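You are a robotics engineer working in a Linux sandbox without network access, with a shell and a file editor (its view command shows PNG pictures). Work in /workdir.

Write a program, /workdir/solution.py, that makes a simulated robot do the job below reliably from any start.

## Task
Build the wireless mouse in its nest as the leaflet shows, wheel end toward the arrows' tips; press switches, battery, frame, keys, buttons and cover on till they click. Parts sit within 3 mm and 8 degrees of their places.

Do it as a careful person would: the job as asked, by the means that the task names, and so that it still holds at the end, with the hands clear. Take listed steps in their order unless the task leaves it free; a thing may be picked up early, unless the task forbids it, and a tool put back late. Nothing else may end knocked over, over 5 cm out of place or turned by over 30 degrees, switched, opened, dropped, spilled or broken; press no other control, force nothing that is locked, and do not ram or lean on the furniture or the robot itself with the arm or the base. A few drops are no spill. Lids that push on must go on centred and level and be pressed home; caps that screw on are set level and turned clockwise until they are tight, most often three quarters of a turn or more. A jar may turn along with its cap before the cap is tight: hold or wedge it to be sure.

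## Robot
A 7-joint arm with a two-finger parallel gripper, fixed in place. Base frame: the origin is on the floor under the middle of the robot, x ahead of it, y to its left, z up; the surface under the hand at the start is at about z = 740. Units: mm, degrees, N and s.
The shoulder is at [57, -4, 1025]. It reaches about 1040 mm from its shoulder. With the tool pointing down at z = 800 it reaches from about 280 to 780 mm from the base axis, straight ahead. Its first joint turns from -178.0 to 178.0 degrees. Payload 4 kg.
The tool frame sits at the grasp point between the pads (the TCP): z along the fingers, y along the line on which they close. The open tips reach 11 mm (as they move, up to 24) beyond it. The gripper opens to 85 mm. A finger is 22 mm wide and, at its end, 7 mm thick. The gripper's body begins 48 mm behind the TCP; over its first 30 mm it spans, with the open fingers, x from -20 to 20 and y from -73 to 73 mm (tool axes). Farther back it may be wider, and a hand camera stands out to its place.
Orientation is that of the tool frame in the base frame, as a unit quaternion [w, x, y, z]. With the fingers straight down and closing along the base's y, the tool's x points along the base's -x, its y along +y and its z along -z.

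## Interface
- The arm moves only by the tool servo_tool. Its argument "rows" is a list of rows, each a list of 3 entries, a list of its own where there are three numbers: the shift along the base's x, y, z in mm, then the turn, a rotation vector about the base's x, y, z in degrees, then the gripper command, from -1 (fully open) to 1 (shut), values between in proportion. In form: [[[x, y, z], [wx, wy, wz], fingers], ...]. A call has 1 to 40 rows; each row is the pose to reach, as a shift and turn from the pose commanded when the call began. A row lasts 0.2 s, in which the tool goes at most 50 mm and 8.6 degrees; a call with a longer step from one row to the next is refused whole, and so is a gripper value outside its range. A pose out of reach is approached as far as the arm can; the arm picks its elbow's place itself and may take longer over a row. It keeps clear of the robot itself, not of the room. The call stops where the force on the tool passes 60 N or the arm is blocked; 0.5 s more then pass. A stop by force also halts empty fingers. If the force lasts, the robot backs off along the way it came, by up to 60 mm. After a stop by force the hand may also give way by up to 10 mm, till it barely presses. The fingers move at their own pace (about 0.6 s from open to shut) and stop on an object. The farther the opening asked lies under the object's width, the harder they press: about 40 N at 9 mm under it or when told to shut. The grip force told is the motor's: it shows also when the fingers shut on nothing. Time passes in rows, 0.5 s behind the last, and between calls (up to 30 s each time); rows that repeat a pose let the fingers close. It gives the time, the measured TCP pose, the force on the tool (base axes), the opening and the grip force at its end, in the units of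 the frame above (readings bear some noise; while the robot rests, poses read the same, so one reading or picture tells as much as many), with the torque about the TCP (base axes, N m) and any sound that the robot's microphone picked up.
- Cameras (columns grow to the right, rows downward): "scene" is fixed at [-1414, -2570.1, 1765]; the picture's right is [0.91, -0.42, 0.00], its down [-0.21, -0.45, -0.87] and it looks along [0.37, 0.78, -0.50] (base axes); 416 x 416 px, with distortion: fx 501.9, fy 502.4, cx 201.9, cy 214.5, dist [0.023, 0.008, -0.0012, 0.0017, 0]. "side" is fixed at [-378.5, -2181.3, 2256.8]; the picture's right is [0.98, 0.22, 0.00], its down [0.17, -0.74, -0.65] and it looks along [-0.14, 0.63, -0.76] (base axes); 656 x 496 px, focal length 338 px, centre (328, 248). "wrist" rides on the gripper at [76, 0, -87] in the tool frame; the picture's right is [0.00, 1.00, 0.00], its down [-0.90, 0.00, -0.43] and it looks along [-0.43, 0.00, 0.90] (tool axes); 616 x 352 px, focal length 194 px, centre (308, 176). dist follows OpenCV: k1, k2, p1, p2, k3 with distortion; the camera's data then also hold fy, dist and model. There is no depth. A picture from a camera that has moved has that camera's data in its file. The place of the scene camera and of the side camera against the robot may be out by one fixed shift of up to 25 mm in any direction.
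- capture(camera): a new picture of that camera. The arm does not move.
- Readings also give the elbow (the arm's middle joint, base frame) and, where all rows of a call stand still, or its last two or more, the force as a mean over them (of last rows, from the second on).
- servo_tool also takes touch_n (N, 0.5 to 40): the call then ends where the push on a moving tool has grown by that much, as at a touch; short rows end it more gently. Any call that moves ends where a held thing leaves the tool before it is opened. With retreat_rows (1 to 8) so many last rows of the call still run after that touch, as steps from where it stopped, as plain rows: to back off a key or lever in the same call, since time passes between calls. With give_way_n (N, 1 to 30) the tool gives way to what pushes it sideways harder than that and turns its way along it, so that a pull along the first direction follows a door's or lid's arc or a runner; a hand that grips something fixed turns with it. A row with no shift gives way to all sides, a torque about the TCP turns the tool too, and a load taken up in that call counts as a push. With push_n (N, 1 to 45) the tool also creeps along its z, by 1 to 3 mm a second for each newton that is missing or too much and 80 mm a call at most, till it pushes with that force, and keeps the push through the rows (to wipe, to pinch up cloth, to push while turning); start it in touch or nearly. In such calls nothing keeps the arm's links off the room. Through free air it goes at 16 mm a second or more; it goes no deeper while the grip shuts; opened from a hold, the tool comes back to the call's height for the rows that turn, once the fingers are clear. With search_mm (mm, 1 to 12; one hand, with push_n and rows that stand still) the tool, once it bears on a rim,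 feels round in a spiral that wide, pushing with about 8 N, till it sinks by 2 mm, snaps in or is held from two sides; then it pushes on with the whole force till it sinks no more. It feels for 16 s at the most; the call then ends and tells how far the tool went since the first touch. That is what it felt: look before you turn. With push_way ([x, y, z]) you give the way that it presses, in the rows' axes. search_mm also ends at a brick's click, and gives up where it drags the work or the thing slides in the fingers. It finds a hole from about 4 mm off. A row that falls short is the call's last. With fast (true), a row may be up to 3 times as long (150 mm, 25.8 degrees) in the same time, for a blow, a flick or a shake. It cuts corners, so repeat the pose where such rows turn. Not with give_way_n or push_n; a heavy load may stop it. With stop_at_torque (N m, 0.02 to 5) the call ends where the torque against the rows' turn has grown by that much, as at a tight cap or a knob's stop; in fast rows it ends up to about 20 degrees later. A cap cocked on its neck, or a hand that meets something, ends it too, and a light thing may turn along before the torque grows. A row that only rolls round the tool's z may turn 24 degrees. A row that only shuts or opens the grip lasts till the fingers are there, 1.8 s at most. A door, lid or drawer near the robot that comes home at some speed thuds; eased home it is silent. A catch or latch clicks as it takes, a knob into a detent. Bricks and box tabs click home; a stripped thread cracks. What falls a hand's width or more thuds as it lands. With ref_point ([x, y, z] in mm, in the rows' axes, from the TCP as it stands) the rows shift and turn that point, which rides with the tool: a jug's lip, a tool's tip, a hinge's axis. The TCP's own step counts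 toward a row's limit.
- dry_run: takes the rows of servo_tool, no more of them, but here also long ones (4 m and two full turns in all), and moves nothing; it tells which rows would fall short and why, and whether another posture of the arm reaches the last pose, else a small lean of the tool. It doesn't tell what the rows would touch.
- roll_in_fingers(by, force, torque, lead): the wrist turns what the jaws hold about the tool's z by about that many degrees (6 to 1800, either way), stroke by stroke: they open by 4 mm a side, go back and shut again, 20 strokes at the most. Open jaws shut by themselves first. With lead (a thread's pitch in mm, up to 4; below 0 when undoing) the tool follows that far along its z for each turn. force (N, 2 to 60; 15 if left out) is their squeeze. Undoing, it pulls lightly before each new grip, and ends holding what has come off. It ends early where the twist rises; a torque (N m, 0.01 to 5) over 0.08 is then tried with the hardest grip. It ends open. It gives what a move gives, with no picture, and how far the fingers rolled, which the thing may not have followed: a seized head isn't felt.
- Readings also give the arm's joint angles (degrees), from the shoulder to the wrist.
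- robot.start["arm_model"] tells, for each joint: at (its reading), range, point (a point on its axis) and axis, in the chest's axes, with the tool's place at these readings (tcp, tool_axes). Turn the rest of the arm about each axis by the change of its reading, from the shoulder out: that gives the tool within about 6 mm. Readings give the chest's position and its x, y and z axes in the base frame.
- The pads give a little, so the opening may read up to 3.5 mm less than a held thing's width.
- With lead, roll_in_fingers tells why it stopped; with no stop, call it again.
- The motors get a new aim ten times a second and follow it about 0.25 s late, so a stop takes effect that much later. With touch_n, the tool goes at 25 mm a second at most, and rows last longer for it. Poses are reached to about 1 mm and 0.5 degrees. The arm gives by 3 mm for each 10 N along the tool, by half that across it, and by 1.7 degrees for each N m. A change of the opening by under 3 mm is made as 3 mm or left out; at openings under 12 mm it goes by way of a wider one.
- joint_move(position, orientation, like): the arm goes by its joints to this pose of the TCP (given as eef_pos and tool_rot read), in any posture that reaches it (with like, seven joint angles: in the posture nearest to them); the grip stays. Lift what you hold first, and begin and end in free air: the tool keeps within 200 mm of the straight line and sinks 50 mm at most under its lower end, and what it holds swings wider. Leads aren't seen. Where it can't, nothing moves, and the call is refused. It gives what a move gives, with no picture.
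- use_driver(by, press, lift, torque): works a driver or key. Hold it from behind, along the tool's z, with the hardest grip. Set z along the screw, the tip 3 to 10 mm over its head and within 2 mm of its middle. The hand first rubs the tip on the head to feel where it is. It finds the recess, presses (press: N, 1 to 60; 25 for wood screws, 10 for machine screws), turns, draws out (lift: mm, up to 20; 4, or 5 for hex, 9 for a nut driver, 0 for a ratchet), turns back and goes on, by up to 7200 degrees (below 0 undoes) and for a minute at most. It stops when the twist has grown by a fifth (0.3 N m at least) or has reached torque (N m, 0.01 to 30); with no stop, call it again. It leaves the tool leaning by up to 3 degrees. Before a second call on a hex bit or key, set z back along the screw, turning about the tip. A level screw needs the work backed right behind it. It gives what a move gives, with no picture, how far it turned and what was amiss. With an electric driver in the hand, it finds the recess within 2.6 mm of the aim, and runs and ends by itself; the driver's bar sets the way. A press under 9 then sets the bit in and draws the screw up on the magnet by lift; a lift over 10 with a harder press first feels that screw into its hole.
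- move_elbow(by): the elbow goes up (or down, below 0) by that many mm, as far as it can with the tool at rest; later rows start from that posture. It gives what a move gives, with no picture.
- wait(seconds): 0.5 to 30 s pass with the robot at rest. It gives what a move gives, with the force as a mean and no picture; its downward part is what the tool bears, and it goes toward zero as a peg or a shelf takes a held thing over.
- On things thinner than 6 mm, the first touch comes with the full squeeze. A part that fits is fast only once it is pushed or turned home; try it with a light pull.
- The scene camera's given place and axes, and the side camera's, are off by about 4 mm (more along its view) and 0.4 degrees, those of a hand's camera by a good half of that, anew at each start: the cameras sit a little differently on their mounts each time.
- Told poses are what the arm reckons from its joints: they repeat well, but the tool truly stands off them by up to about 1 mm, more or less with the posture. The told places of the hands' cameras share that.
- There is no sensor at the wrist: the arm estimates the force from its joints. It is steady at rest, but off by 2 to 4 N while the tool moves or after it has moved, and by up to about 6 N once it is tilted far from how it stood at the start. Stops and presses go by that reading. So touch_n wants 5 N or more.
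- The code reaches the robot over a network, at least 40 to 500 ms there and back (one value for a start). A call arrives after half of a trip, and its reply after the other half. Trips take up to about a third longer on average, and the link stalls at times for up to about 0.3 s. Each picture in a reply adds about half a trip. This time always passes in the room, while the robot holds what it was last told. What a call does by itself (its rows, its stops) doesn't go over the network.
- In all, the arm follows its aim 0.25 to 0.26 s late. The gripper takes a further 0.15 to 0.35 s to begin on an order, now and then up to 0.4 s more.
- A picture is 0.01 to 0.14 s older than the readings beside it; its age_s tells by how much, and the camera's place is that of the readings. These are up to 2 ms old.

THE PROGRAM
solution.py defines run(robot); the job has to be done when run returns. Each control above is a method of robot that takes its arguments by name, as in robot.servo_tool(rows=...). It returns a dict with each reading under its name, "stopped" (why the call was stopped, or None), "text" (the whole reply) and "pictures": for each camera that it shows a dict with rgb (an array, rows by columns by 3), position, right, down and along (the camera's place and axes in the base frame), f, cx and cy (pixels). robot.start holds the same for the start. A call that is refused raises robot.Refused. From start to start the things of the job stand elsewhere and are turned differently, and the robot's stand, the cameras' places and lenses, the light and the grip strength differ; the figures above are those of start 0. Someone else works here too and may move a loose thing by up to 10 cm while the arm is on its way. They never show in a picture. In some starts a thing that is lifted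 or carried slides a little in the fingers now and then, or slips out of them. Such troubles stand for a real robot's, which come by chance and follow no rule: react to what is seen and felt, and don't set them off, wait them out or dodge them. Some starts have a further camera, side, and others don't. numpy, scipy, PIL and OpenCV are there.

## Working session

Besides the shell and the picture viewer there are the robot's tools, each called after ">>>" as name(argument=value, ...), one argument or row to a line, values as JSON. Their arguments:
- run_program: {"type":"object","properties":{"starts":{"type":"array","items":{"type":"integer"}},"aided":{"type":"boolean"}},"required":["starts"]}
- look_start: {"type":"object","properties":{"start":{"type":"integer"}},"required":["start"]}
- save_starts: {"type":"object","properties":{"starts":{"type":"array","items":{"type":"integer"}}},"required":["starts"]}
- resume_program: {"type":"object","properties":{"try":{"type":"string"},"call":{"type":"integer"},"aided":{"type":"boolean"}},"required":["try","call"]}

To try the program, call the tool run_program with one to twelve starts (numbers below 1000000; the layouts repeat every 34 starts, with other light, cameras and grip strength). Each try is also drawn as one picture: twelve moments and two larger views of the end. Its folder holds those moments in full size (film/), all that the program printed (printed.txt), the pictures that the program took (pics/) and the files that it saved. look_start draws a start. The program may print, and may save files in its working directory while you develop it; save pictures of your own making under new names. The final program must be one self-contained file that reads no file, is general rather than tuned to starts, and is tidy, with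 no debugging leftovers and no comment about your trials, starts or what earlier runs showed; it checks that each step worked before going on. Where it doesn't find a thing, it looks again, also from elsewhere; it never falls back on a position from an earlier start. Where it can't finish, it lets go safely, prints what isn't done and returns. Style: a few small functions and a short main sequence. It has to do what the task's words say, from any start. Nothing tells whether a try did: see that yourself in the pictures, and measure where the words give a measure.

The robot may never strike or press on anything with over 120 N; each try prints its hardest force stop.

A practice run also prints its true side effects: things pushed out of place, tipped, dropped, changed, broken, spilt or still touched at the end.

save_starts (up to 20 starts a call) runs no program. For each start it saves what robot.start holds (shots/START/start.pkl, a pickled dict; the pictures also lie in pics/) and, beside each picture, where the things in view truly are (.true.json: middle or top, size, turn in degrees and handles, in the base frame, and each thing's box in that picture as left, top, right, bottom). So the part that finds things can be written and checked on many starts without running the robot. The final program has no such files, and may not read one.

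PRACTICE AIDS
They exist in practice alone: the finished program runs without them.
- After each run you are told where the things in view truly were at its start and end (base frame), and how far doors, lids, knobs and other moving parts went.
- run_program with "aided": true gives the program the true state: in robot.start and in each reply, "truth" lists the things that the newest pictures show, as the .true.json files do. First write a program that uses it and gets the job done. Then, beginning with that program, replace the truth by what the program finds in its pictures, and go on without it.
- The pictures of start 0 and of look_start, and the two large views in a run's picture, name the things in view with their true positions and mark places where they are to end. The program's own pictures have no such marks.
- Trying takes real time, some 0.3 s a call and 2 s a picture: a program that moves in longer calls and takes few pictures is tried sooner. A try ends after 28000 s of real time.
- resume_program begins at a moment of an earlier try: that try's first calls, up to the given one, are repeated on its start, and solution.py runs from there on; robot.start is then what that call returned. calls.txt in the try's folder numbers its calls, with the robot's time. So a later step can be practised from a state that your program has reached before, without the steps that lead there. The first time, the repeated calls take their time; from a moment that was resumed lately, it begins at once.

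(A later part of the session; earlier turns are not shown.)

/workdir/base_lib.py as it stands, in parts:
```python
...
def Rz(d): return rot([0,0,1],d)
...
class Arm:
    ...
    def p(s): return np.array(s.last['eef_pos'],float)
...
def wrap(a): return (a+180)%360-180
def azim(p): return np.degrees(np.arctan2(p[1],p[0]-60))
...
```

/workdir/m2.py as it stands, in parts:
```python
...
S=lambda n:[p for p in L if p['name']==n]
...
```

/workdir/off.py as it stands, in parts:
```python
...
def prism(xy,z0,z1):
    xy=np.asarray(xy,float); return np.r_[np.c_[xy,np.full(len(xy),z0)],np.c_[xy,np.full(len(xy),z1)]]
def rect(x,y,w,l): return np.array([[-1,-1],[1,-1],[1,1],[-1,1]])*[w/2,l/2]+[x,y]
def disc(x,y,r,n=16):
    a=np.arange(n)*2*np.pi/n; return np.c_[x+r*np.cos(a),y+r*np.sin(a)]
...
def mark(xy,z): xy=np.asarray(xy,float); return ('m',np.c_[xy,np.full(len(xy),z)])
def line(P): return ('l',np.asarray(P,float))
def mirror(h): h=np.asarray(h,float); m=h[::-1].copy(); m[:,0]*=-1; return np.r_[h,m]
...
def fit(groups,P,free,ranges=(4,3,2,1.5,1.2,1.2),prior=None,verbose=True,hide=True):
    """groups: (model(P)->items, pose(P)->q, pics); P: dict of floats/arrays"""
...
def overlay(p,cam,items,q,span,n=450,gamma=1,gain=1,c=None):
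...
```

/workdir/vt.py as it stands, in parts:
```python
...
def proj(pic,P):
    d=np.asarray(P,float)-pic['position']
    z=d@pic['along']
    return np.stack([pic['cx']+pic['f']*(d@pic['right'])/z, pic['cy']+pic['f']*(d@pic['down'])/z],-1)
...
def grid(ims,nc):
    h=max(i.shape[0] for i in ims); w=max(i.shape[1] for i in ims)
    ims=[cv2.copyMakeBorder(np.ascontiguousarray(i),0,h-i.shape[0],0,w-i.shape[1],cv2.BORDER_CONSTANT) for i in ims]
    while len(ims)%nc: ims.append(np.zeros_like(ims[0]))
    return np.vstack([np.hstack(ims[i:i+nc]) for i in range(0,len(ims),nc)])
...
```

View /workdir/v/a.png

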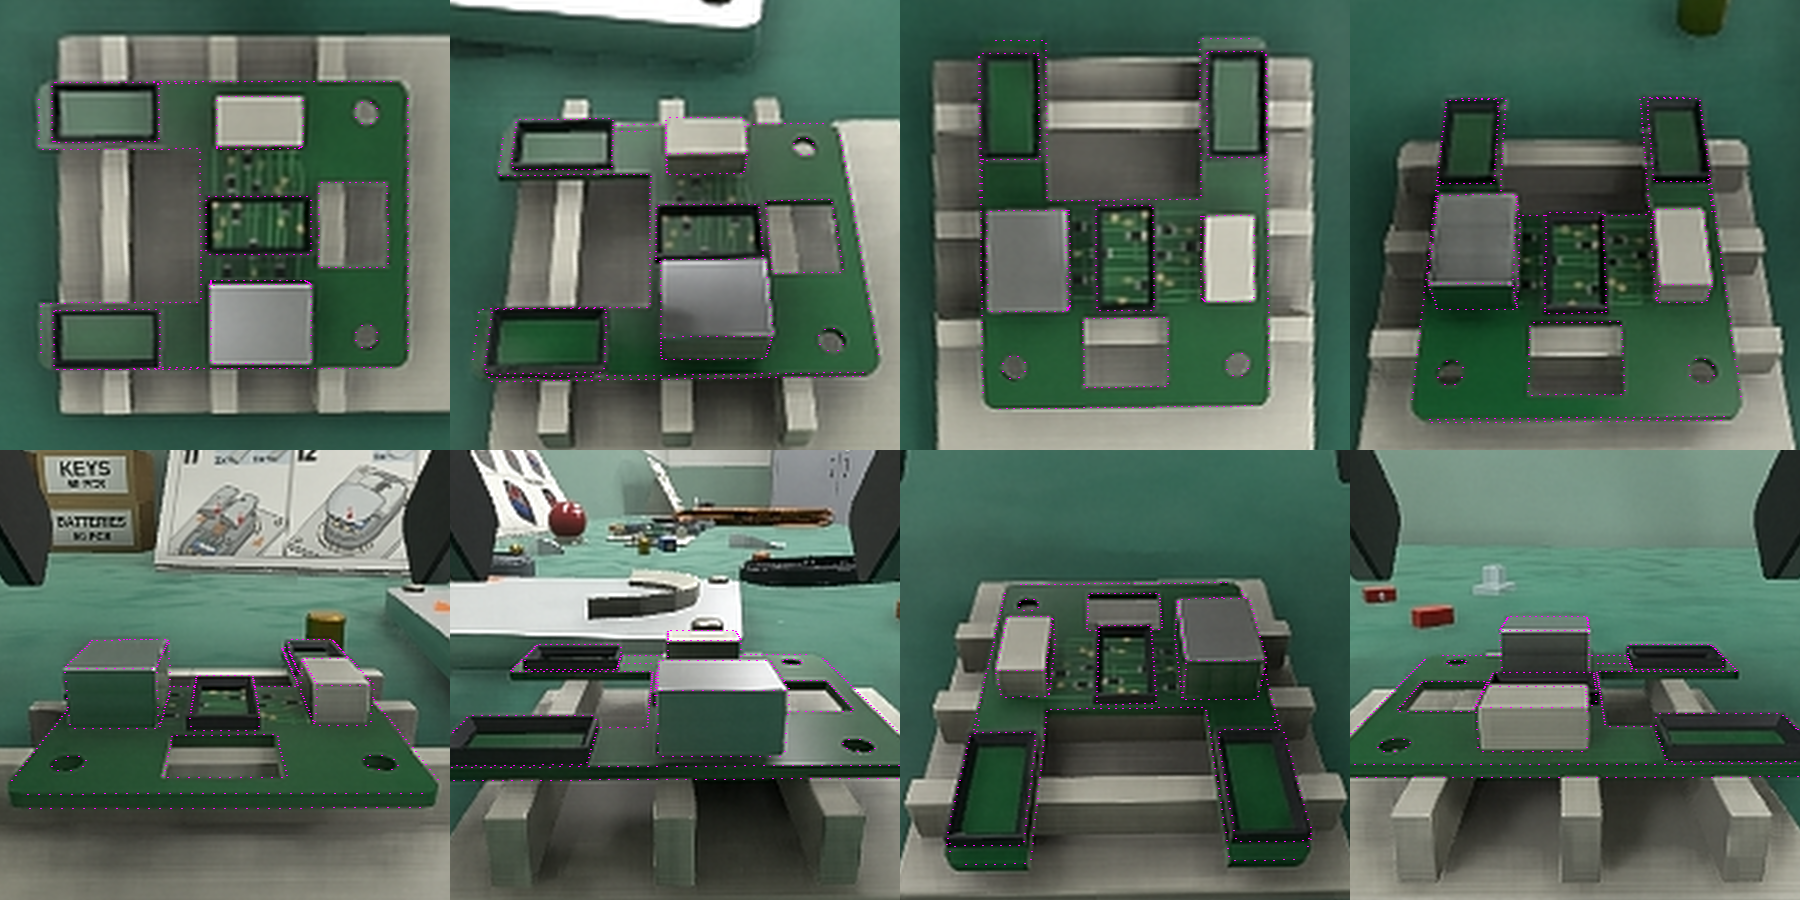

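```bash
cd /workdir; cat > m3.py <<'E'
from m2 import *
P=pickle.load(open('P5b.pkl','rb'))
H0=np.array([[7,-57],[16,-53.5],[22.5,-46],[27,-35],[28.9,-18],[28.7,0],[27.5,20],[26.3,36],[23.5,47],[17,54],[8,57]],float)
def inset(o,d):
    e=np.roll(o,-1,0)-o; n=np.c_[-e[:,1],e[:,0]]/np.linalg.norm(e,axis=1)[:,None]; m=np.roll(n,1,0)
    return o+d*(n+m)/(1+(n*m).sum(1))[:,None]
def bottom(P):
    o=mirror(P['H']); z0,z1,z2,d1,d2=P['wall']
    it=[('e',np.r_[prism(o,z0,z1)]),mark(inset(o,d2),z2)]
    return it
def ring(o,z0,z1):
    return ('h',prism(o,z0,z1))
def bottom(P):
    o=mirror(P['H']); z0,z1,z2,d1,d2=P['wall']
    return [('h',np.r_[prism(o,z0,z1),np.c_[inset(o,d1),np.full(len(o),z2)]])]
def frame(P):
    o=mirror(P['H']); z0,z1=P['fwall']
    return [ring(o,z0,z1),]
P.update(H=H0,wall=[0.5,8,10.5,1.8,3],oq=[400.8,-113,740.5,117],fq=[628.8,-75,740.5,-91],fwall=[0,12])
if __name__=='__main__':
    G=[(bottom,lambda P:P['oq'],S('bottom')),(frame,lambda P:P['fq'],S('frame'))]
    fr=[('oq',i) for i in(0,1,3)]+[('fq',i) for i in(0,1,3)]
    fit(G,P,fr+['wall','fwall'],ranges=(3,3,2,2))
    fit(G,P,fr+['wall','fwall','H'],ranges=(2,2,1.5,1.5,1.2,1.2),prior={'H':2})
    cv2.imwrite('v/a.png',grid([overlay(S('bottom')[i],P['cam'],bottom(P),P['oq'],126,900,.6,1.4)[200:700] for i in(0,1,11)]+[overlay(S('frame')[i],P['cam'],frame(P),P['fq'],126,900,.7,1.2)[200:700] for i in(0,1,5)],2))
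    pickle.dump(P,open('P5c.pkl','wb'))
E
python3 m3.py
```

```text
n 3176 mad 0.47
   oq [ 400.93,-113.29, 740.5 , 116.66]
   fq [628.22,-75.45,740.5 ,-90.74]
   wall [0.73,5.67,9.26,1.88,3.  ]
   fwall [-0.88,11.63]
n 3177 mad 0.29
   oq [ 400.87,-113.55, 740.5 , 116.97]
   fq [628.17,-75.45,740.5 ,-90.5 ]
   wall [ 0.8 , 3.88,10.3 , 2.91, 3.  ]
   fwall [-0.57,11.59]
   H [[  7.34,-56.83], [ 16.33,-53.27], [ 23.28,-46.  ], [ 27.53,-35.04], [ 28.92,-18.05], [ 28.54,  0.04], [ 27.78, 19.97], [ 26.86, 36.34], [ 23.13, 47.08], [ 16.6 , 53.74], [  7.35, 56.52]]
```

View /workdir/v/a.png

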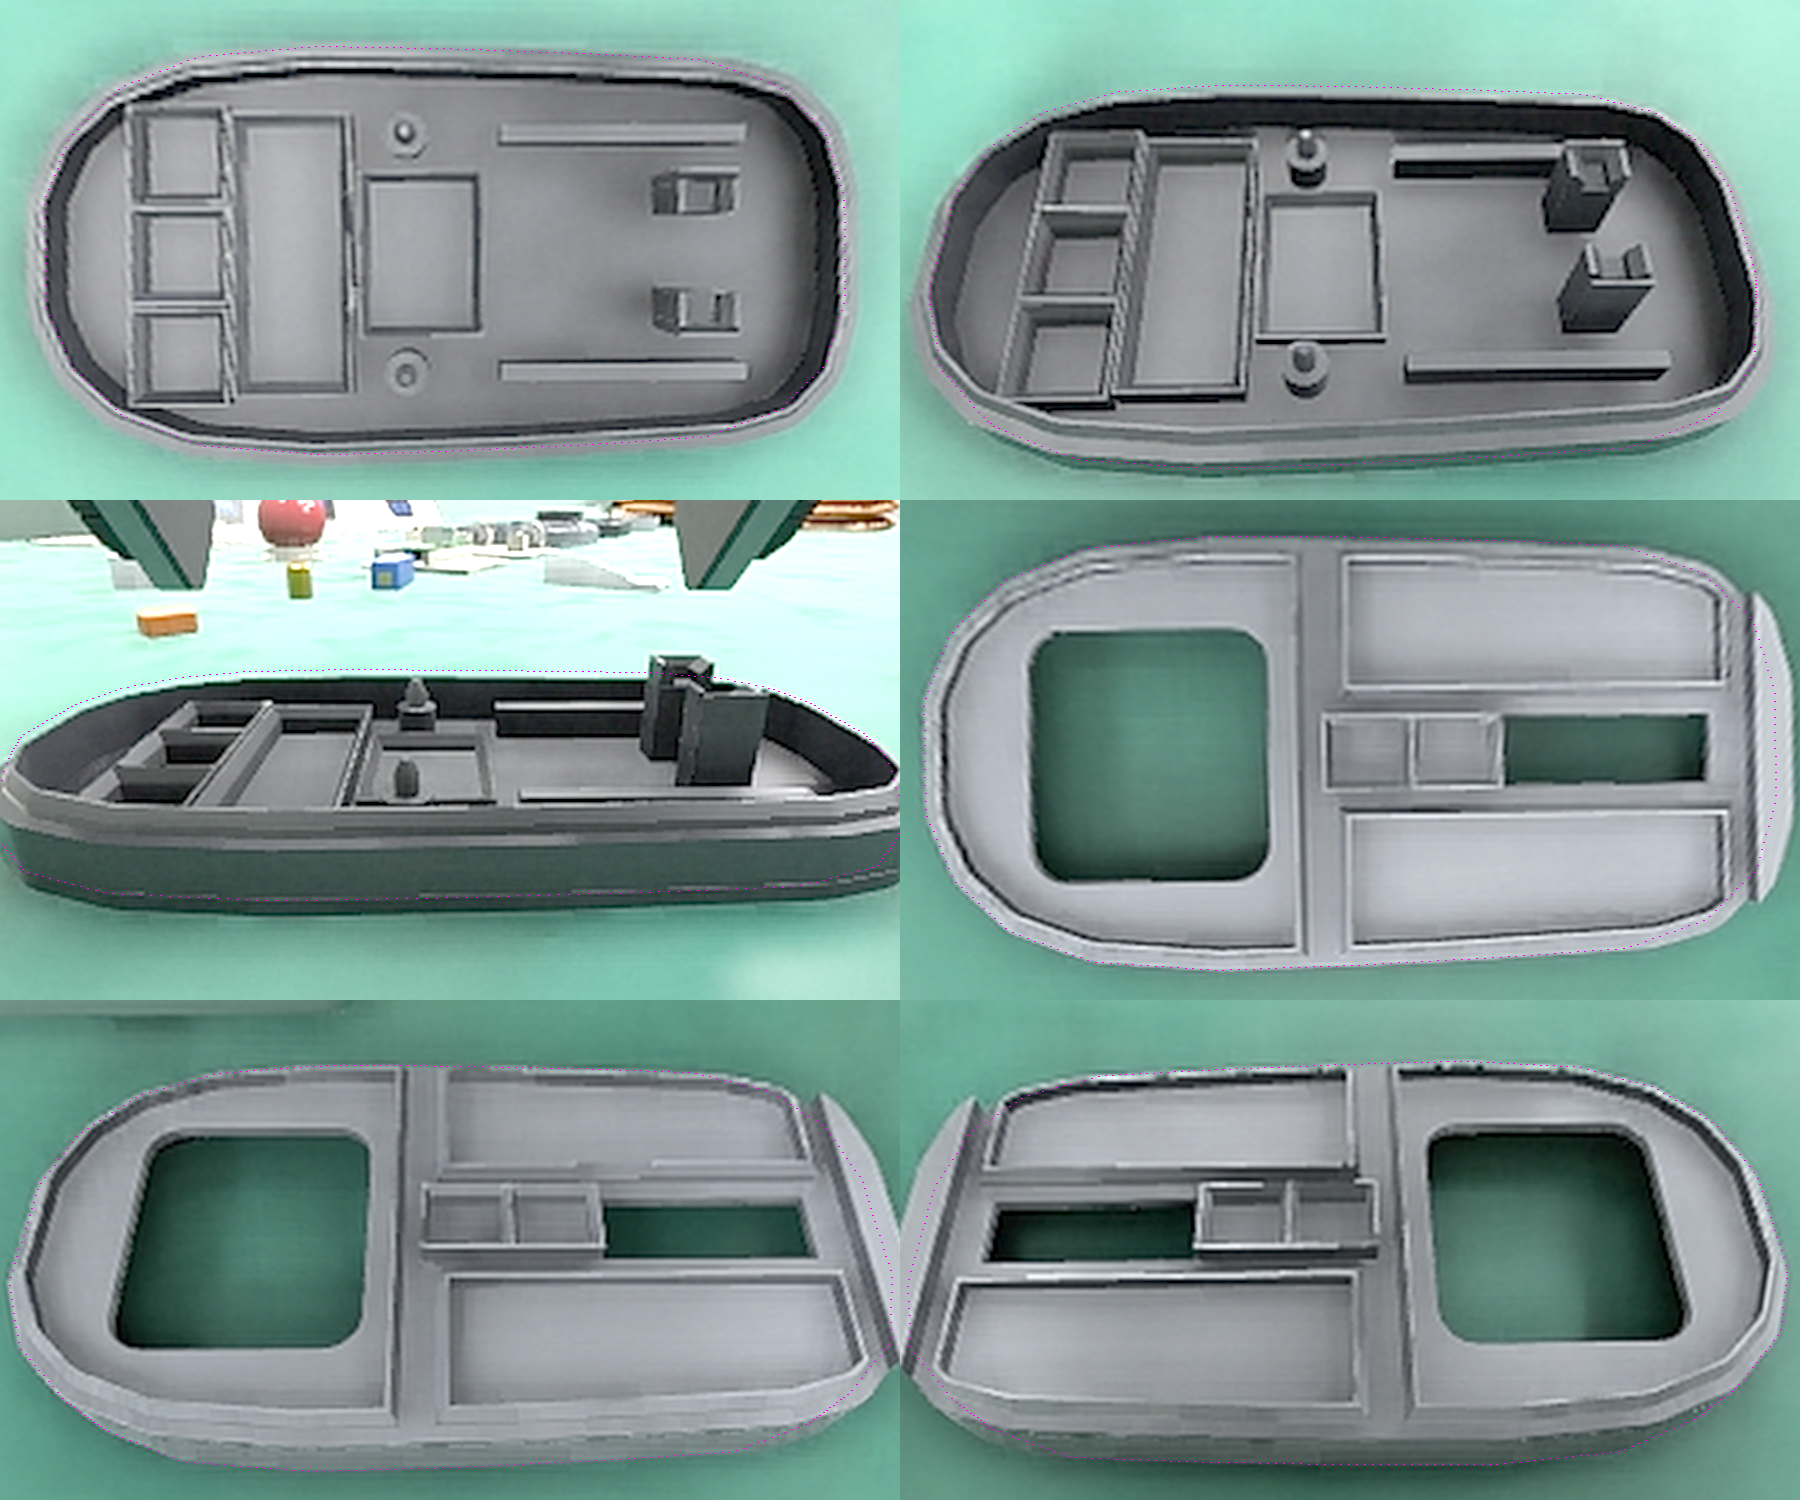

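```bash
cd /workdir; cat > m4.py <<'E'
from m3 import *
P=pickle.load(open('P5c.pkl','rb'))
def lifted(o,z): return np.c_[o,np.full(len(o),z)]
def rrect(x,y,w,l,r): return np.array([[x+sx*(w/2-r)+r*np.cos(a),y+sy*(l/2-r)+r*np.sin(a)] for (sx,sy),a0 in zip(((1,1),(-1,1),(-1,-1),(1,-1)),range(0,360,90)) for a in np.radians([a0,a0+45,a0+90])])
def bottom(P):
    o=mirror(P['H']); z1,z2,d1=P['wall']; fl=P['floor']
    it=[('s',prism(o,0,0.01))][:0]
    it+=[('h',np.r_[prism(o,0,z1),lifted(inset(o,d1),z2)])]
    return it
def inner(P):
    o=mirror(P['H']); z1,z2,d1=P['wall']; fl=P['floor']; it=[]
    oi=inset(o,d1+.5)
    for i in range(len(o)):
        j=(i+1)%len(o); it.append(('o',prism(np.array([o[i],o[j],oi[j],oi[i]]),0,z2-.3)))
    x,y,w,l,z=P['rail']; it+=[box(s*x,y,w,l,fl,z) for s in(-1,1)]
    x,y,w,l,z=P['cradle']; it+=[box(s*x,y,w,l,fl,z) for s in(-1,1)]
    x,y,r,z=P['boss']; it+=[('s',prism(disc(s*x,y,r,12),fl,z)) for s in(-1,1)]
    for k,xs in(('lp',[0]),('bp',[0]),('wp',[-P['pitch'],0,P['pitch']])):
        y,w,l,z,t=P[k]
        for x in xs:
            it+=[mark(rect(x,y,w,l),fl),mark(rect(x,y,w+2*t,l+2*t),z)]
            it+=[('o',box(x+s*(w+t)/2,y,t-.1,l+2*t-.1,fl,z-1)[1]) for s in(-1,1)]+[('o',box(x,y+s*(l+t)/2,w+2*t-.1,t-.1,fl,z-1)[1]) for s in(-1,1)]
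    return it
def frame(P):
    o=mirror(P['H']); z0,z1=P['fwall']; yn,zn,dn=P['nose']
    n=mirror(np.array([[P['H'][9][0]+dn,yn],P['H'][9],P['H'][10]]))
    return [('h',prism(o,z0,z1))]
def fin(P):
    z=P['fwall'][1]; yn,zn,wn=P['nose']
    it=[mark(rrect(0,*P['hole2']),z),mark(rect(0,*P['slot']),z),line([[-wn,yn,zn],[wn,yn,zn]]),line(lifted(mirror(P['H'][9:]),zn))]
    y,w,l,zk=P['ksock']; it+=[box(0,y,w,l,z,zk)]
    return it
P.update(wall=[6.5,9,2.3],floor=2.,rail=[16.4,24.6,2.4,34,6],cradle=[8,34.5,5,7.4,18],boss=[16.4,-5.5,2.8,6],lp=[-3.4,20.6,14.6,4.2,1],bp=[-21,36.6,13.6,6,1],wp=[-36.5,10.8,10.8,7,1.3],pitch=13.8,oq=[400.9,-113.2,740.4,116.8],
   fwall=[0,12],nose=[52,15.5,19],hole2=[-27,34,32,5],slot=[33,9,28],ksock=[7.5,10.3,23.8,15.5],fq=[628.2,-75.3,740.4,-90.6])
if __name__=='__main__':
    G=[(bottom,lambda P:P['oq'],S('bottom')),(inner,lambda P:P['oq'],S('bottom')),(frame,lambda P:P['fq'],S('frame')),(fin,lambda P:P['fq'],S('frame'))]
    fr=[('oq',i) for i in(0,1,2,3)]+[('fq',i) for i in(0,1,3)]
    fit(G,P,fr+['wall','fwall','rail','cradle','boss','nose','hole2','slot','ksock'],ranges=(2.5,2,2),verbose=False)
    fit(G,P,fr+['wall','fwall','H','floor','rail','cradle','boss','lp','bp','wp','pitch','nose','hole2','slot','ksock'],ranges=(2,1.5,1.5,1.2,1.2),prior={'H':2})
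    def ov(p,ms,q,g,k):
        a=[overlay(p,P['cam'],m(P),q,126,900,g,k,c=np.r_[q[:2],748])[220:680] for m in ms]; return np.where((a[1]==(255,0,255)).all(2)[...,None],a[1],a[0])
    cv2.imwrite('v/a.png',grid([ov(S('bottom')[i],(bottom,inner),P['oq'],.6,1.4) for i in(0,9,11)]+[ov(S('frame')[i],(frame,fin),P['fq'],.7,1.2) for i in(5,)],2))
    pickle.dump(P,open('P5d.pkl','wb'))
E
python3 m4.py
```

```text
n 11561 mad 0.27
   oq [ 400.52,-112.81, 740.  , 117.11]
   fq [628.36,-75.46,740.4 ,-90.61]
   wall [ 2.96,10.66, 3.04]
   fwall [-0.66,11.67]
   H [[  7.56,-57.01], [ 16.69,-53.21], [ 23.37,-46.16], [ 27.5 ,-35.1 ], [ 28.86,-18.21], [ 28.49,  0.09], [ 27.69, 19.93], [ 26.81, 37.04], [ 23.38, 47.41], [ 17.23, 54.05], [  7.72, 56.28]]
   floor 2.46
   rail [16.44,24.3 , 2.29,33.86, 7.73]
   cradle [ 7.92,33.31, 5.48, 7.45,17.99]
   boss [16.5 ,-5.63, 2.94, 7.89]
   lp [-3.68,20.61,14.81, 5.4 , 1.01]
   bp [-21.47, 36.58, 13.94,  7.13,  1.12]
   wp [-37.07, 10.79, 10.57,  7.32,  1.4 ]
   pitch 13.95
   nose [51.5 ,16.32,19.  ]
   hole2 [-27.1 , 33.87, 32.04,  4.37]
   slot [33.61, 9.29,28.3 ]
   ksock [ 7.76,10.  ,23.52,15.03]
```

View /workdir/v/a.png

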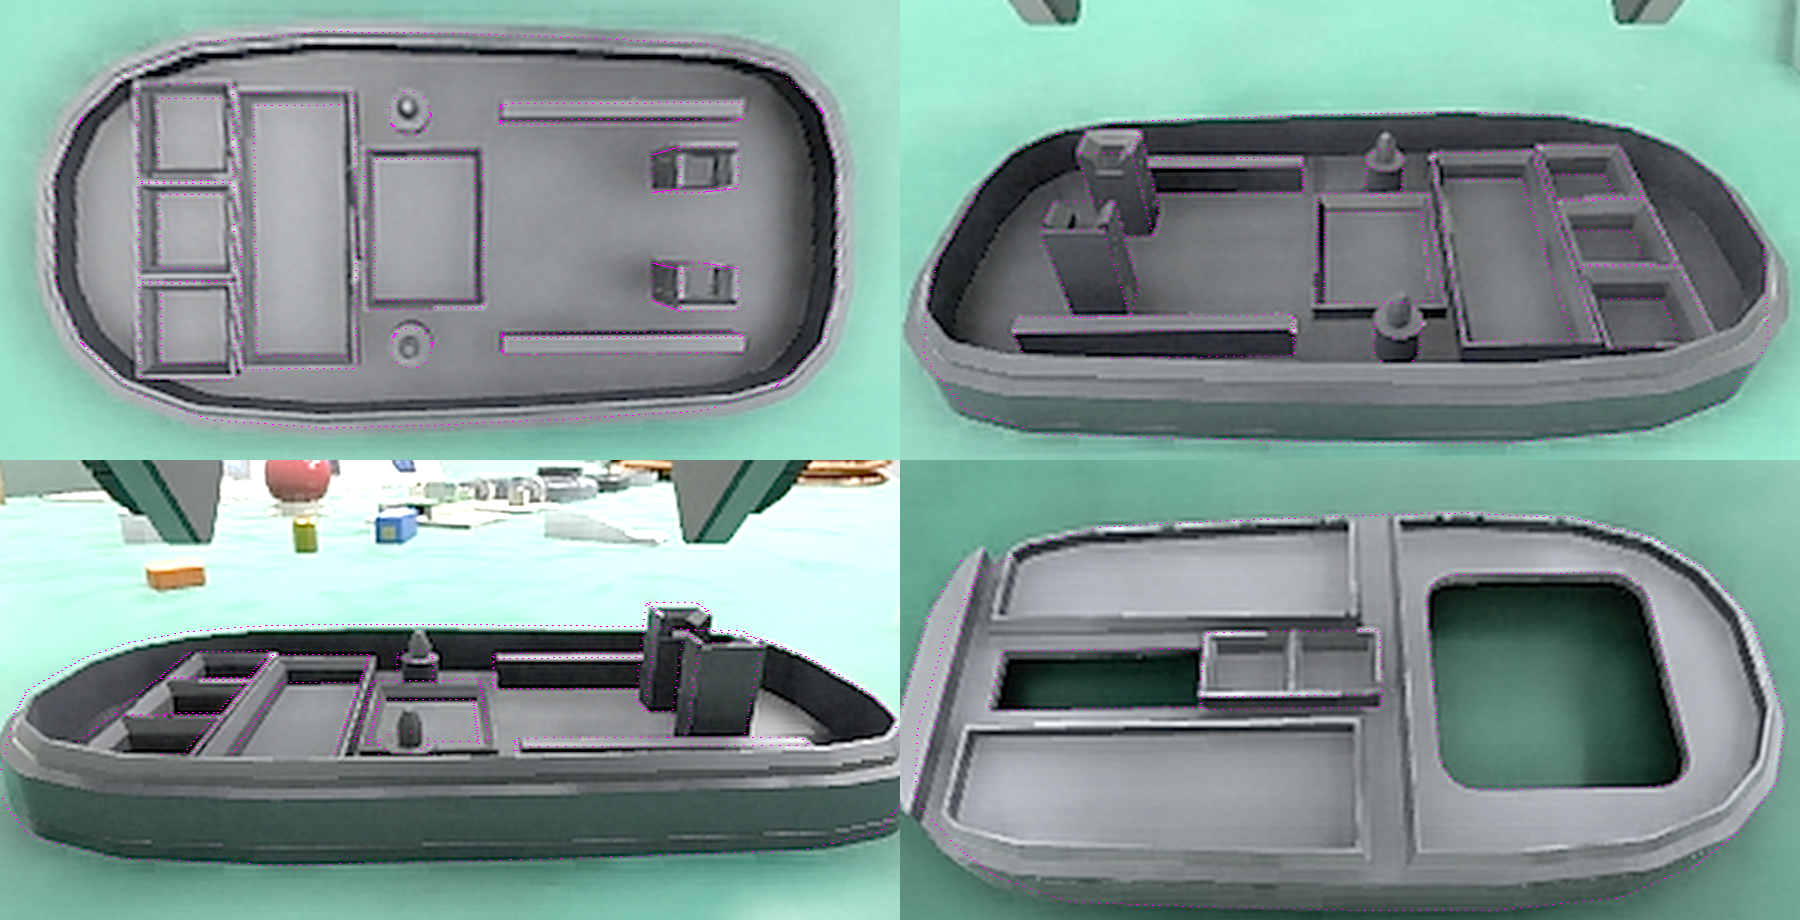

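```bash
cd /workdir; cat > m5.py <<'E'
from m4 import *
P=pickle.load(open('P5d.pkl','rb'))
def bottom(P):
    o=mirror(P['HB']); z1,z2,d1,d0=P['wall']
    return [('h',np.r_[lifted(inset(o,d0),0),lifted(o,z1),lifted(inset(o,d1),z2)])]
def frame(P):
    o=mirror(P['H']); z0,z1=P['fwall']; yn,zn,wn=P['nose']
    return [('h',prism(o,z0,z1)),('h',prism(mirror(np.r_[[[wn,yn]],P['H'][9:]]),z1-3,zn))]
def fin(P):
    z=P['fz']
    it=[mark(rrect(0,*P['hole2']),z),mark(rect(0,*P['slot']),z)]
    y,w,l,zk=P['ksock']; it+=[box(0,y,w,l,z,zk)]
    return it
def button(P,s=1):
    b=P['btn']*[s,1,1]; base=b.copy(); base[:,2]=P['bz']
    return [('h',np.r_[b,base])]
def palm(P):
    o=mirror(P['PH']); top=np.r_[P['PT'],P['PT']*[-1,1,1]]
    return [('h',np.r_[prism(o,*P['pz']),top])]
def lens(P): return [box(0,0,*P['lbase'][:2],0,P['lbase'][2]),box(0,0,*P['ltop'][:2],P['lbase'][2],P['ltop'][2])]
def wheel(P):
    r,t,z=P['whl']; d=disc(0,z,r,24)
    return [('h',np.r_[np.c_[np.full(24,-t/2),d],np.c_[np.full(24,t/2),d]])]
def stand(P): return [box(0,0,P['stand'][0],P['stand'][0],0,P['stand'][1])]+[('o',wheel(P)[0][1])]
def sw(P): return [box(0,0,*P['sw'][:2],0,P['sw'][2])]
def weight(P): return [('h',prism(disc(0,0,P['wt'][0]),0,P['wt'][1]))]
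def key(P): return [box(0,0,*P['key'][:2],0,P['key'][2])]
P.update(HB=inset(mirror(P['H']),.2)[:11],wall=[7.5,10.5,2.8,0.2],fz=11.6,
 btn=np.array([[11.5,-28,16],[11.5,-15,14.6],[11.5,0,11.7],[11.5,15,6.5],[11.5,28,5.5],[-4.5,28,5.5],[-7.5,24.5,5.5],[-9.8,13,5.5],[-10.8,-6,5.5],[-11.5,-28,8.5],[0,-28,14]]),bz=2.,
 lq=[434.8,-350,740.3,81],rq=[634.8,-265,740.3,-146],cq=[294.8,-222,740.3,-48],
 PH=np.array([[7.5,-26.5],[16.7,-22.7],[23.4,-15.7],[27.5,-4.6],[28.9,12.3],[28.7,26.5]]),pz=[2,5.5],PT=np.array([[4,26.5,16.5],[12,26.5,14.8],[21,26.5,10.6],[4,10,16.6],[13,10,14.5],[21,10,10.5],[4,-3,14.5],[13,-3,12.5],[6,-15,10]]),
 lbase=[20,14,3.5],ltop=[10.4,8.2,13],eq=[405.8,307,740.3,80],whl=[13,7.5,18],wq=[604,293,740.3,-115],stand=[44,3],tq=[604.5,293,740.3,-115],sw=[7,13,6],sq=[505.8,-82,740.3,63],wt=[5,14],gq=[538.8,-252,740.3,0],key=[16,9,7],kq=[528.8,-177,740.3,-110])
if __name__=='__main__':
    xy=lambda k:[(k,i) for i in(0,1,3)]
    G=[(bottom,lambda P:P['oq'],S('bottom'))]
    fit(G,P,['wall','HB'],ranges=(1.5,1.5,1.2,1.2),prior={'HB':2})
    G=[(frame,lambda P:P['fq'],S('frame')),(fin,lambda P:P['fq'],S('frame'))]
    fit(G,P,xy('fq')+['fwall','H','fz','nose','hole2','slot','ksock'],ranges=(2,1.5,1.5,1.2,1.2),prior={'H':2})
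    GB=[(button,lambda P:P['lq'],S('left')),(lambda P:button(P,-1),lambda P:P['rq'],S('right'))]
    fit(GB,P,xy('lq')+xy('rq'),ranges=(4,3,2),verbose=False)
    fit(GB,P,xy('lq')+xy('rq')+['btn','bz'],ranges=(4,3,2,2,1.5,1.5,1.2),prior={'btn':.3})
    GP=[(palm,lambda P:P['cq'],S('palm'))]
    fit(GP,P,xy('cq'),ranges=(4,3,2),verbose=False); fit(GP,P,xy('cq')+['PH','pz','PT'],ranges=(4,3,2,2,1.5,1.5,1.2))
    for m,q,n,fr in((lens,'eq','lens',['lbase','ltop']),(wheel,'wq','wheel',['whl']),(stand,'tq','wheel',['stand']),(sw,'sq','switch',['sw']),(weight,'gq','weight',['wt']),(key,'kq','key',['key'])):
        g=[(m,lambda P:P[q],S(n))]; fit(g,P,xy(q),ranges=(3,3,2),verbose=False); fit(g,P,xy(q)+fr,ranges=(2,2,1.5,1.2))
    ims=[overlay(p,P['cam'],button(P),P['lq'],76,360,.9) for p in S('left')[5:]]+[overlay(p,P['cam'],palm(P),P['cq'],90,360,1.2) for p in S('palm')[3:]]+[overlay(p,P['cam'],bottom(P),P['oq'],130,360,.6,1.4) for p in S('bottom')[9::2]]
    cv2.imwrite('v/a.png',grid(ims,5))
    pickle.dump(P,open('P5e.pkl','wb'))
E
python3 m5.py
```

```text
n 2131 mad 0.34
   wall [ 7.  ,10.36, 2.53, 0.28]
   HB [[  7.37,-56.93], [ 16.45,-52.79], [ 23.68,-46.36], [ 27.81,-35.26], [ 29.14,-18.27], [ 28.75,  0.11], [ 28.02, 19.92], [ 27.  , 36.85], [ 23.15, 47.56], [ 17.22, 53.92], [  7.79, 55.99]]
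n 2096 mad 0.21
   fq [628.59,-75.46,740.4 ,-90.59]
   fwall [-0.42,11.69]
   H [[  7.75,-57.21], [ 16.8 ,-53.29], [ 23.44,-46.17], [ 27.58,-35.17], [ 28.92,-18.2 ], [ 28.53,  0.12], [ 27.76, 19.91], [ 26.85, 37.21], [ 23.04, 47.28], [ 17.8 , 54.2 ], [  7.96, 56.62]]
   fz 11.58
   nose [51.05,15.43,18.61]
   hole2 [-27.36, 33.87, 32.06,  4.37]
   slot [33.43, 9.29,28.21]
   ksock [ 7.54,10.  ,23.51,15.03]
n 1961 mad 0.26
   lq [ 434.56,-349.89, 740.3 ,  81.21]
   rq [ 634.31,-265.18, 740.3 ,-145.89]
   btn [[ 11.82,-27.79, 15.77], [ 10.26,-14.82, 15.33], [ 11.8 , -0.62,  9.96], [ 11.5 , 15.  ,  6.5 ], [ 11.5 , 27.83,  3.03], [ -4.22, 27.42,  3.82], [ -7.26, 24.19,  3.39], [ -9.7 , 14.83,  3.09], [-10.62, -6.1 ,  3.87], [-11.45,-27.9 ,  5.23], [ -0.43,-27.84, 12.31]]
   bz -0.3
n 1188 mad 0.25
   cq [ 294.63,-221.84, 740.3 , -47.82]
   PH [[  7.55,-26.22], [ 16.3 ,-22.41], [ 22.82,-15.79], [ 27.53, -4.01], [ 29.08, 12.43], [ 28.64, 26.48]]
   pz [0.33,5.1 ]
   PT [[  4.15, 26.2 , 16.5 ], [ 12.17, 26.22, 14.89], [ 21.82, 26.22, 10.83], [  4.  , 10.  , 16.6 ], [ 13.  , 10.  , 14.5 ], [ 21.  , 10.  , 10.5 ], [  4.  , -3.  , 14.5 ], [ 13.  , -3.  , 12.5 ], [  7.21,-15.41, 11.52]]
n 959 mad 0.29
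   eq [406.27,306.24,740.3 , 80.27]
   lbase [19.86,13.83, 3.6 ]
   ltop [ 9.73, 7.37,12.51]
n 452 mad 0.30
   wq [ 604.33, 292.23, 740.3 ,-114.89]
   whl [12.79, 6.75,18.74]
n 1178 mad 0.25
   tq [ 604.37, 292.12, 740.3 ,-115.14]
   stand [43.69, 3.3 ]
n 456 mad 0.25
   sq [505.65,-82.11,740.3 , 59.51]
   sw [ 7.04,12.6 , 5.85]
n 200 mad 0.35
   gq [ 538.2 ,-252.33, 740.3 ,  -0.01]
   wt [ 4.58,13.73]
n 414 mad 0.26
   kq [ 528.82,-177.23, 740.3 ,-111.04]
   key [15.05, 8.51, 6.62]
```

View /workdir/v/a.png

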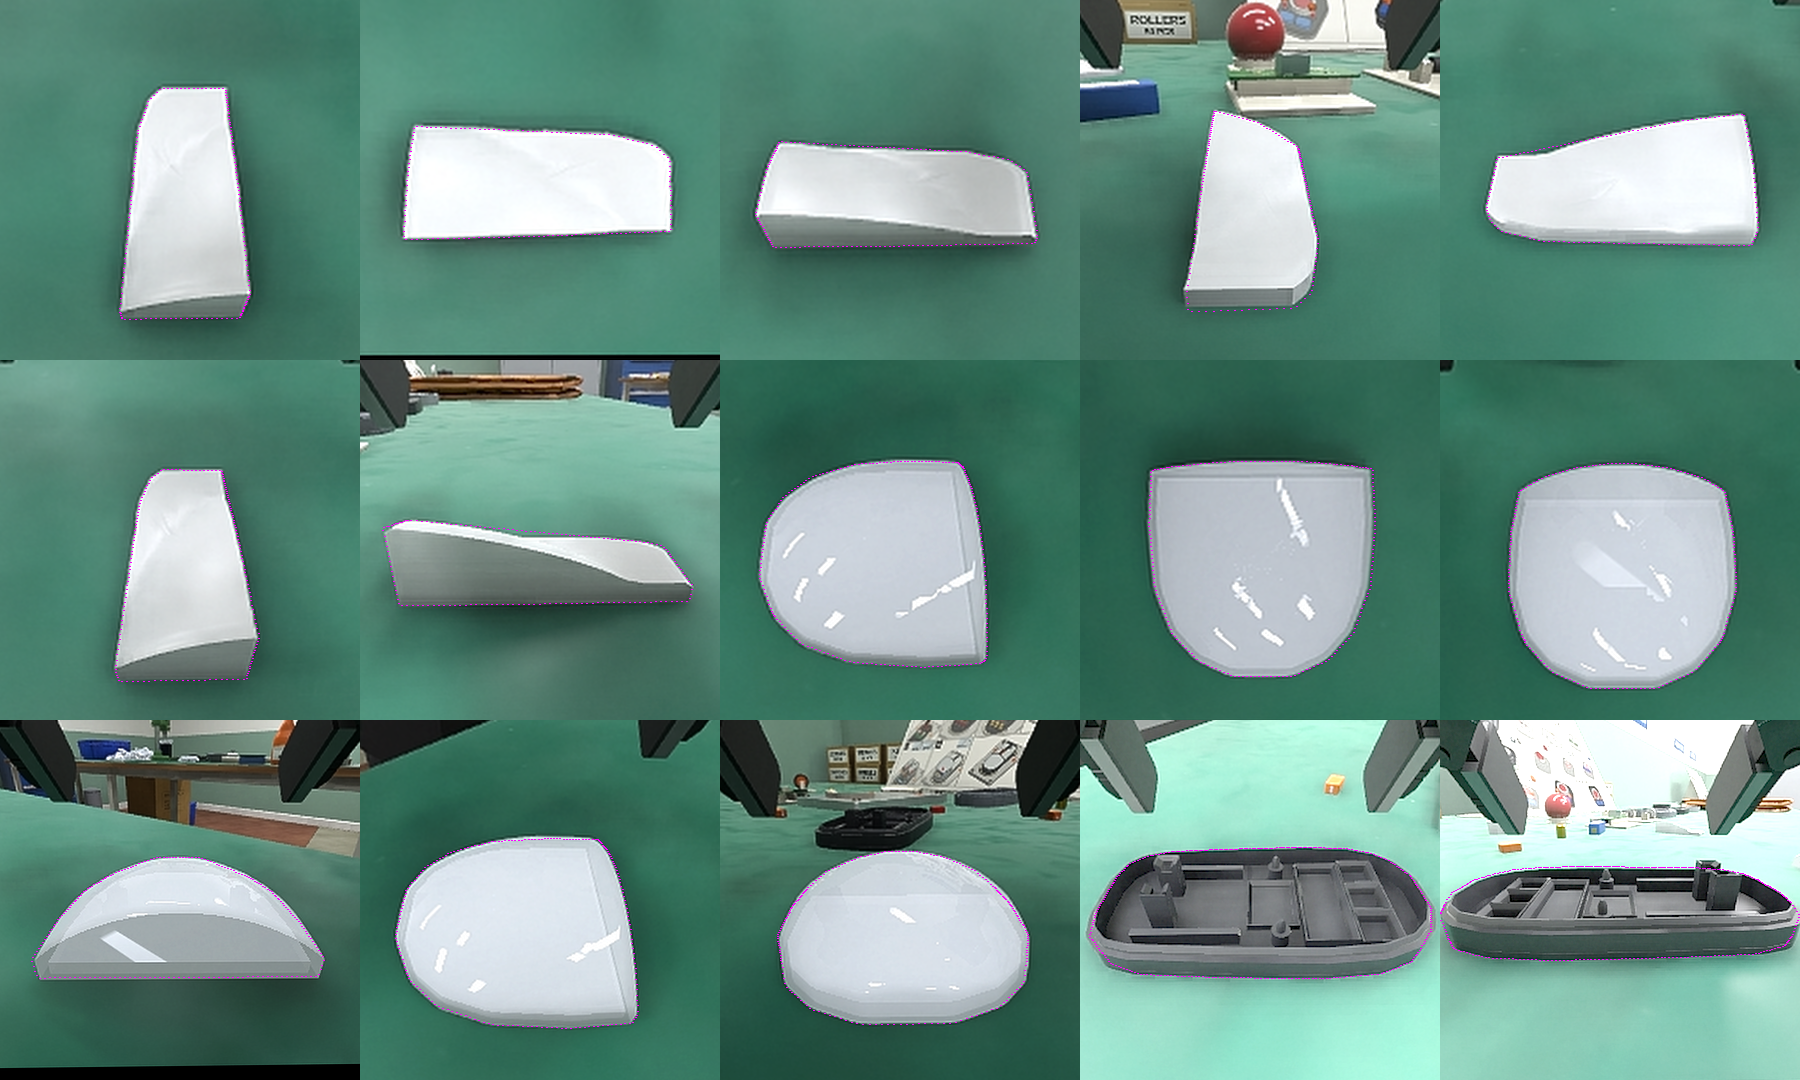

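```bash
cd /workdir
cat > d1.py <<'E'
from off import *
import json,glob
def off_table(rgb):
    im=cv2.GaussianBlur(rgb.astype(np.float32),(0,0),0.6)+4
    ch=im[...,::2]/im[...,1:2]
    green=(ch[...,0]<.68)&(ch[...,1]>.65)&(ch[...,1]<1)&(im[...,1]>45)
    return np.linalg.norm(ch-np.median(ch[green],0),axis=2)
def onplane(p,uv,z):
    d=np.c_[(np.asarray(uv,float)+.5-[308,176])/194.2,np.ones(len(uv))]@np.stack([p['right'],p['down'],p['along']])
    return p['position']+d*((z-p['position'][2])/d[:,2:])
def find_nest(p):
    im=p['rgb'].astype(np.float32); off=off_table(p['rgb'])>.2
    n,lab,st,cen=cv2.connectedComponentsWithStats(((im[...,0]>1.22*im[...,2])&(im[...,0]>1.12*im[...,1])&(im[...,0]>90)).astype(np.uint8))
    C=onplane(p,cen[1:][st[1:,4]>=3],750); best=(0,None)
    inn=np.array([[x,y,0] for x in np.linspace(-44,44,5) for y in np.linspace(-70,70,7)]); out=np.array([[x,y,0] for x in np.linspace(-60,60,7) for y in np.linspace(-87,87,9) if abs(x)==60 or abs(y)==87])
    for a in C:
        for b in C:
            d=b-a
            if abs(np.linalg.norm(d)-82)>6: continue
            yaw=np.degrees(np.arctan2(d[1],d[0])); c=(a+b)/2-Rz(yaw)@[0,30.7,0]
            def look(X):
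                uv=np.clip(proj(p,X@Rz(yaw).T+c).astype(int),0,[615,351]); return off[uv[:,1],uv[:,0]],im[uv[:,1],uv[:,0]].min(1)
            o,v=look(inn); s=(o&(v>80)).mean()*(1-look(out)[0].mean())
            if s>best[0]: best=(s,np.r_[c,yaw])
    return best
if __name__=='__main__':
    rows=[]
    for s in range(36):
        d=pickle.load(open(f'shots/{s}/start.pkl','rb')); sc,q=find_nest(d['pictures']['wrist'])
        print(s,round(sc,2),q, None if q is None else ('r',round(np.hypot(q[0]-60,q[1])),'az',round(azim(q)),'rel',round(wrap(q[3]+90-azim(q)))),d['arm_model']['point'][0])
E
python3 d1.py
```

```text
0 0.96 [581.53  31.01 750.   -89.87] ('r', 522, 'az', 3, 'rel', -3) [60.0, 0.0, -128.4]
1 1.0 [580.96 -21.21 750.   -89.92] ('r', 521, 'az', -2, 'rel', 2) [60.0, 0.0, -128.4]
2 1.0 [465.39 439.26 750.   -45.23] ('r', 598, 'az', 47, 'rel', -3) [60.0, 0.0, -128.4]
3 1.0 [530.79 434.93 750.   -44.66] ('r', 641, 'az', 43, 'rel', 3) [60.0, 0.0, -128.4]
4 0.93 [430.96 471.76 750.   -45.11] ('r', 600, 'az', 52, 'rel', -7) [60.0, 0.0, -128.4]
5 0.93 [534.96  26.21 750.   -90.17] ('r', 476, 'az', 3, 'rel', -3) [60.0, 0.0, -128.4]
6 0.72 [581.   -15.97 750.   -90.4 ] ('r', 521, 'az', -2, 'rel', 1) [60.0, 0.0, -128.4]
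7 1.0 [537.56 371.06 750.   -44.93] ('r', 605, 'az', 38, 'rel', 7) [60.0, 0.0, -128.4]
8 1.0 [495.18 475.22 750.   -46.28] ('r', 644, 'az', 48, 'rel', -4) [60.0, 0.0, -128.4]
9 0.96 [582.38  32.8  750.   -90.34] ('r', 523, 'az', 4, 'rel', -4) [60.0, 0.0, -128.4]
10 0.24 [ 839.45 -206.62  750.    -82.31] ('r', 806, 'az', -15, 'rel', 23) [60.0, 0.0, -128.4]
11 1.0 [ 582.04 -120.18  750.    -89.43] ('r', 536, 'az', -13, 'rel', 14) [60.0, 0.0, -128.4]
12 1.0 [570.41 394.54 750.   -44.84] ('r', 645, 'az', 38, 'rel', 7) [60.0, 0.0, -128.4]
13 1.0 [492.43 397.58 750.   -45.67] ('r', 587, 'az', 43, 'rel', 2) [60.0, 0.0, -128.4]
14 1.0 [580.6  -22.73 750.   -89.95] ('r', 521, 'az', -3, 'rel', 3) [60.0, 0.0, -128.4]
15 0.76 [533.24  31.42 750.   -90.12] ('r', 474, 'az', 4, 'rel', -4) [60.0, 0.0, -128.4]
16 0.96 [534.99 363.23 750.   -44.75] ('r', 598, 'az', 37, 'rel', 8) [60.0, 0.0, -128.4]
17 1.0 [533.38 -21.76 750.   -90.37] ('r', 474, 'az', -3, 'rel', 2) [60.0, 0.0, -128.4]
18 0.83 [602.94 361.04 750.   -44.82] ('r', 652, 'az', 34, 'rel', 12) [60.0, 0.0, -128.4]
19 0.2 [511.21 670.34 750.   -35.59] ('r', 808, 'az', 56, 'rel', -2) [60.0, 0.0, -128.4]
20 0.93 [ 583.36 -118.62  750.    -89.29] ('r', 537, 'az', -13, 'rel', 13) [60.0, 0.0, -128.4]
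21 1.0 [ 585.52 -118.76  750.    -90.18] ('r', 539, 'az', -13, 'rel', 13) [60.0, 0.0, -128.4]
22 0.96 [469.45 430.59 750.   -44.54] ('r', 594, 'az', 46, 'rel', -1) [60.0, 0.0, -128.4]
23 0.93 [459.28 436.99 750.   -45.25] ('r', 592, 'az', 48, 'rel', -3) [60.0, 0.0, -128.4]
24 0.8 [503.51 396.97 750.   -45.41] ('r', 595, 'az', 42, 'rel', 3) [60.0, 0.0, -128.4]
25 0.97 [531.35 364.66 750.   -45.15] ('r', 596, 'az', 38, 'rel', 7) [60.0, 0.0, -128.4]
26 1.0 [465.67 504.39 750.   -44.53] ('r', 647, 'az', 51, 'rel', -6) [60.0, 0.0, -128.4]
27 0.96 [ 398.66 -428.34  750.   -135.07] ('r', 546, 'az', -52, 'rel', 7) [60.0, 0.0, -128.4]
28 1.0 [465.34 433.94 750.   -45.31] ('r', 594, 'az', 47, 'rel', -2) [60.0, 0.0, -128.4]
29 0.97 [533.61 365.75 750.   -44.68] ('r', 598, 'az', 38, 'rel', 8) [60.0, 0.0, -128.4]
30 1.0 [463.95 434.61 750.   -44.87] ('r', 593, 'az', 47, 'rel', -2) [60.0, 0.0, -128.4]
31 1.0 [534.51 365.89 750.   -45.64] ('r', 599, 'az', 38, 'rel', 7) [60.0, 0.0, -128.4]
32 0.93 [ 584.35 -121.11  750.    -89.49] ('r', 538, 'az', -13, 'rel', 14) [60.0, 0.0, -128.4]
33 0.14 [ 671.2  -220.38  750.    132.51] ('r', 650, 'az', -20, 'rel', -118) [60.0, 0.0, -128.4]
34 0.87 [583.21  30.1  750.   -90.51] ('r', 524, 'az', 3, 'rel', -4) [60.0, 0.0, -128.4]
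35 0.96 [584.02 -21.93 750.   -89.49] ('r', 524, 'az', -2, 'rel', 3) [60.0, 0.0, -128.4]
```

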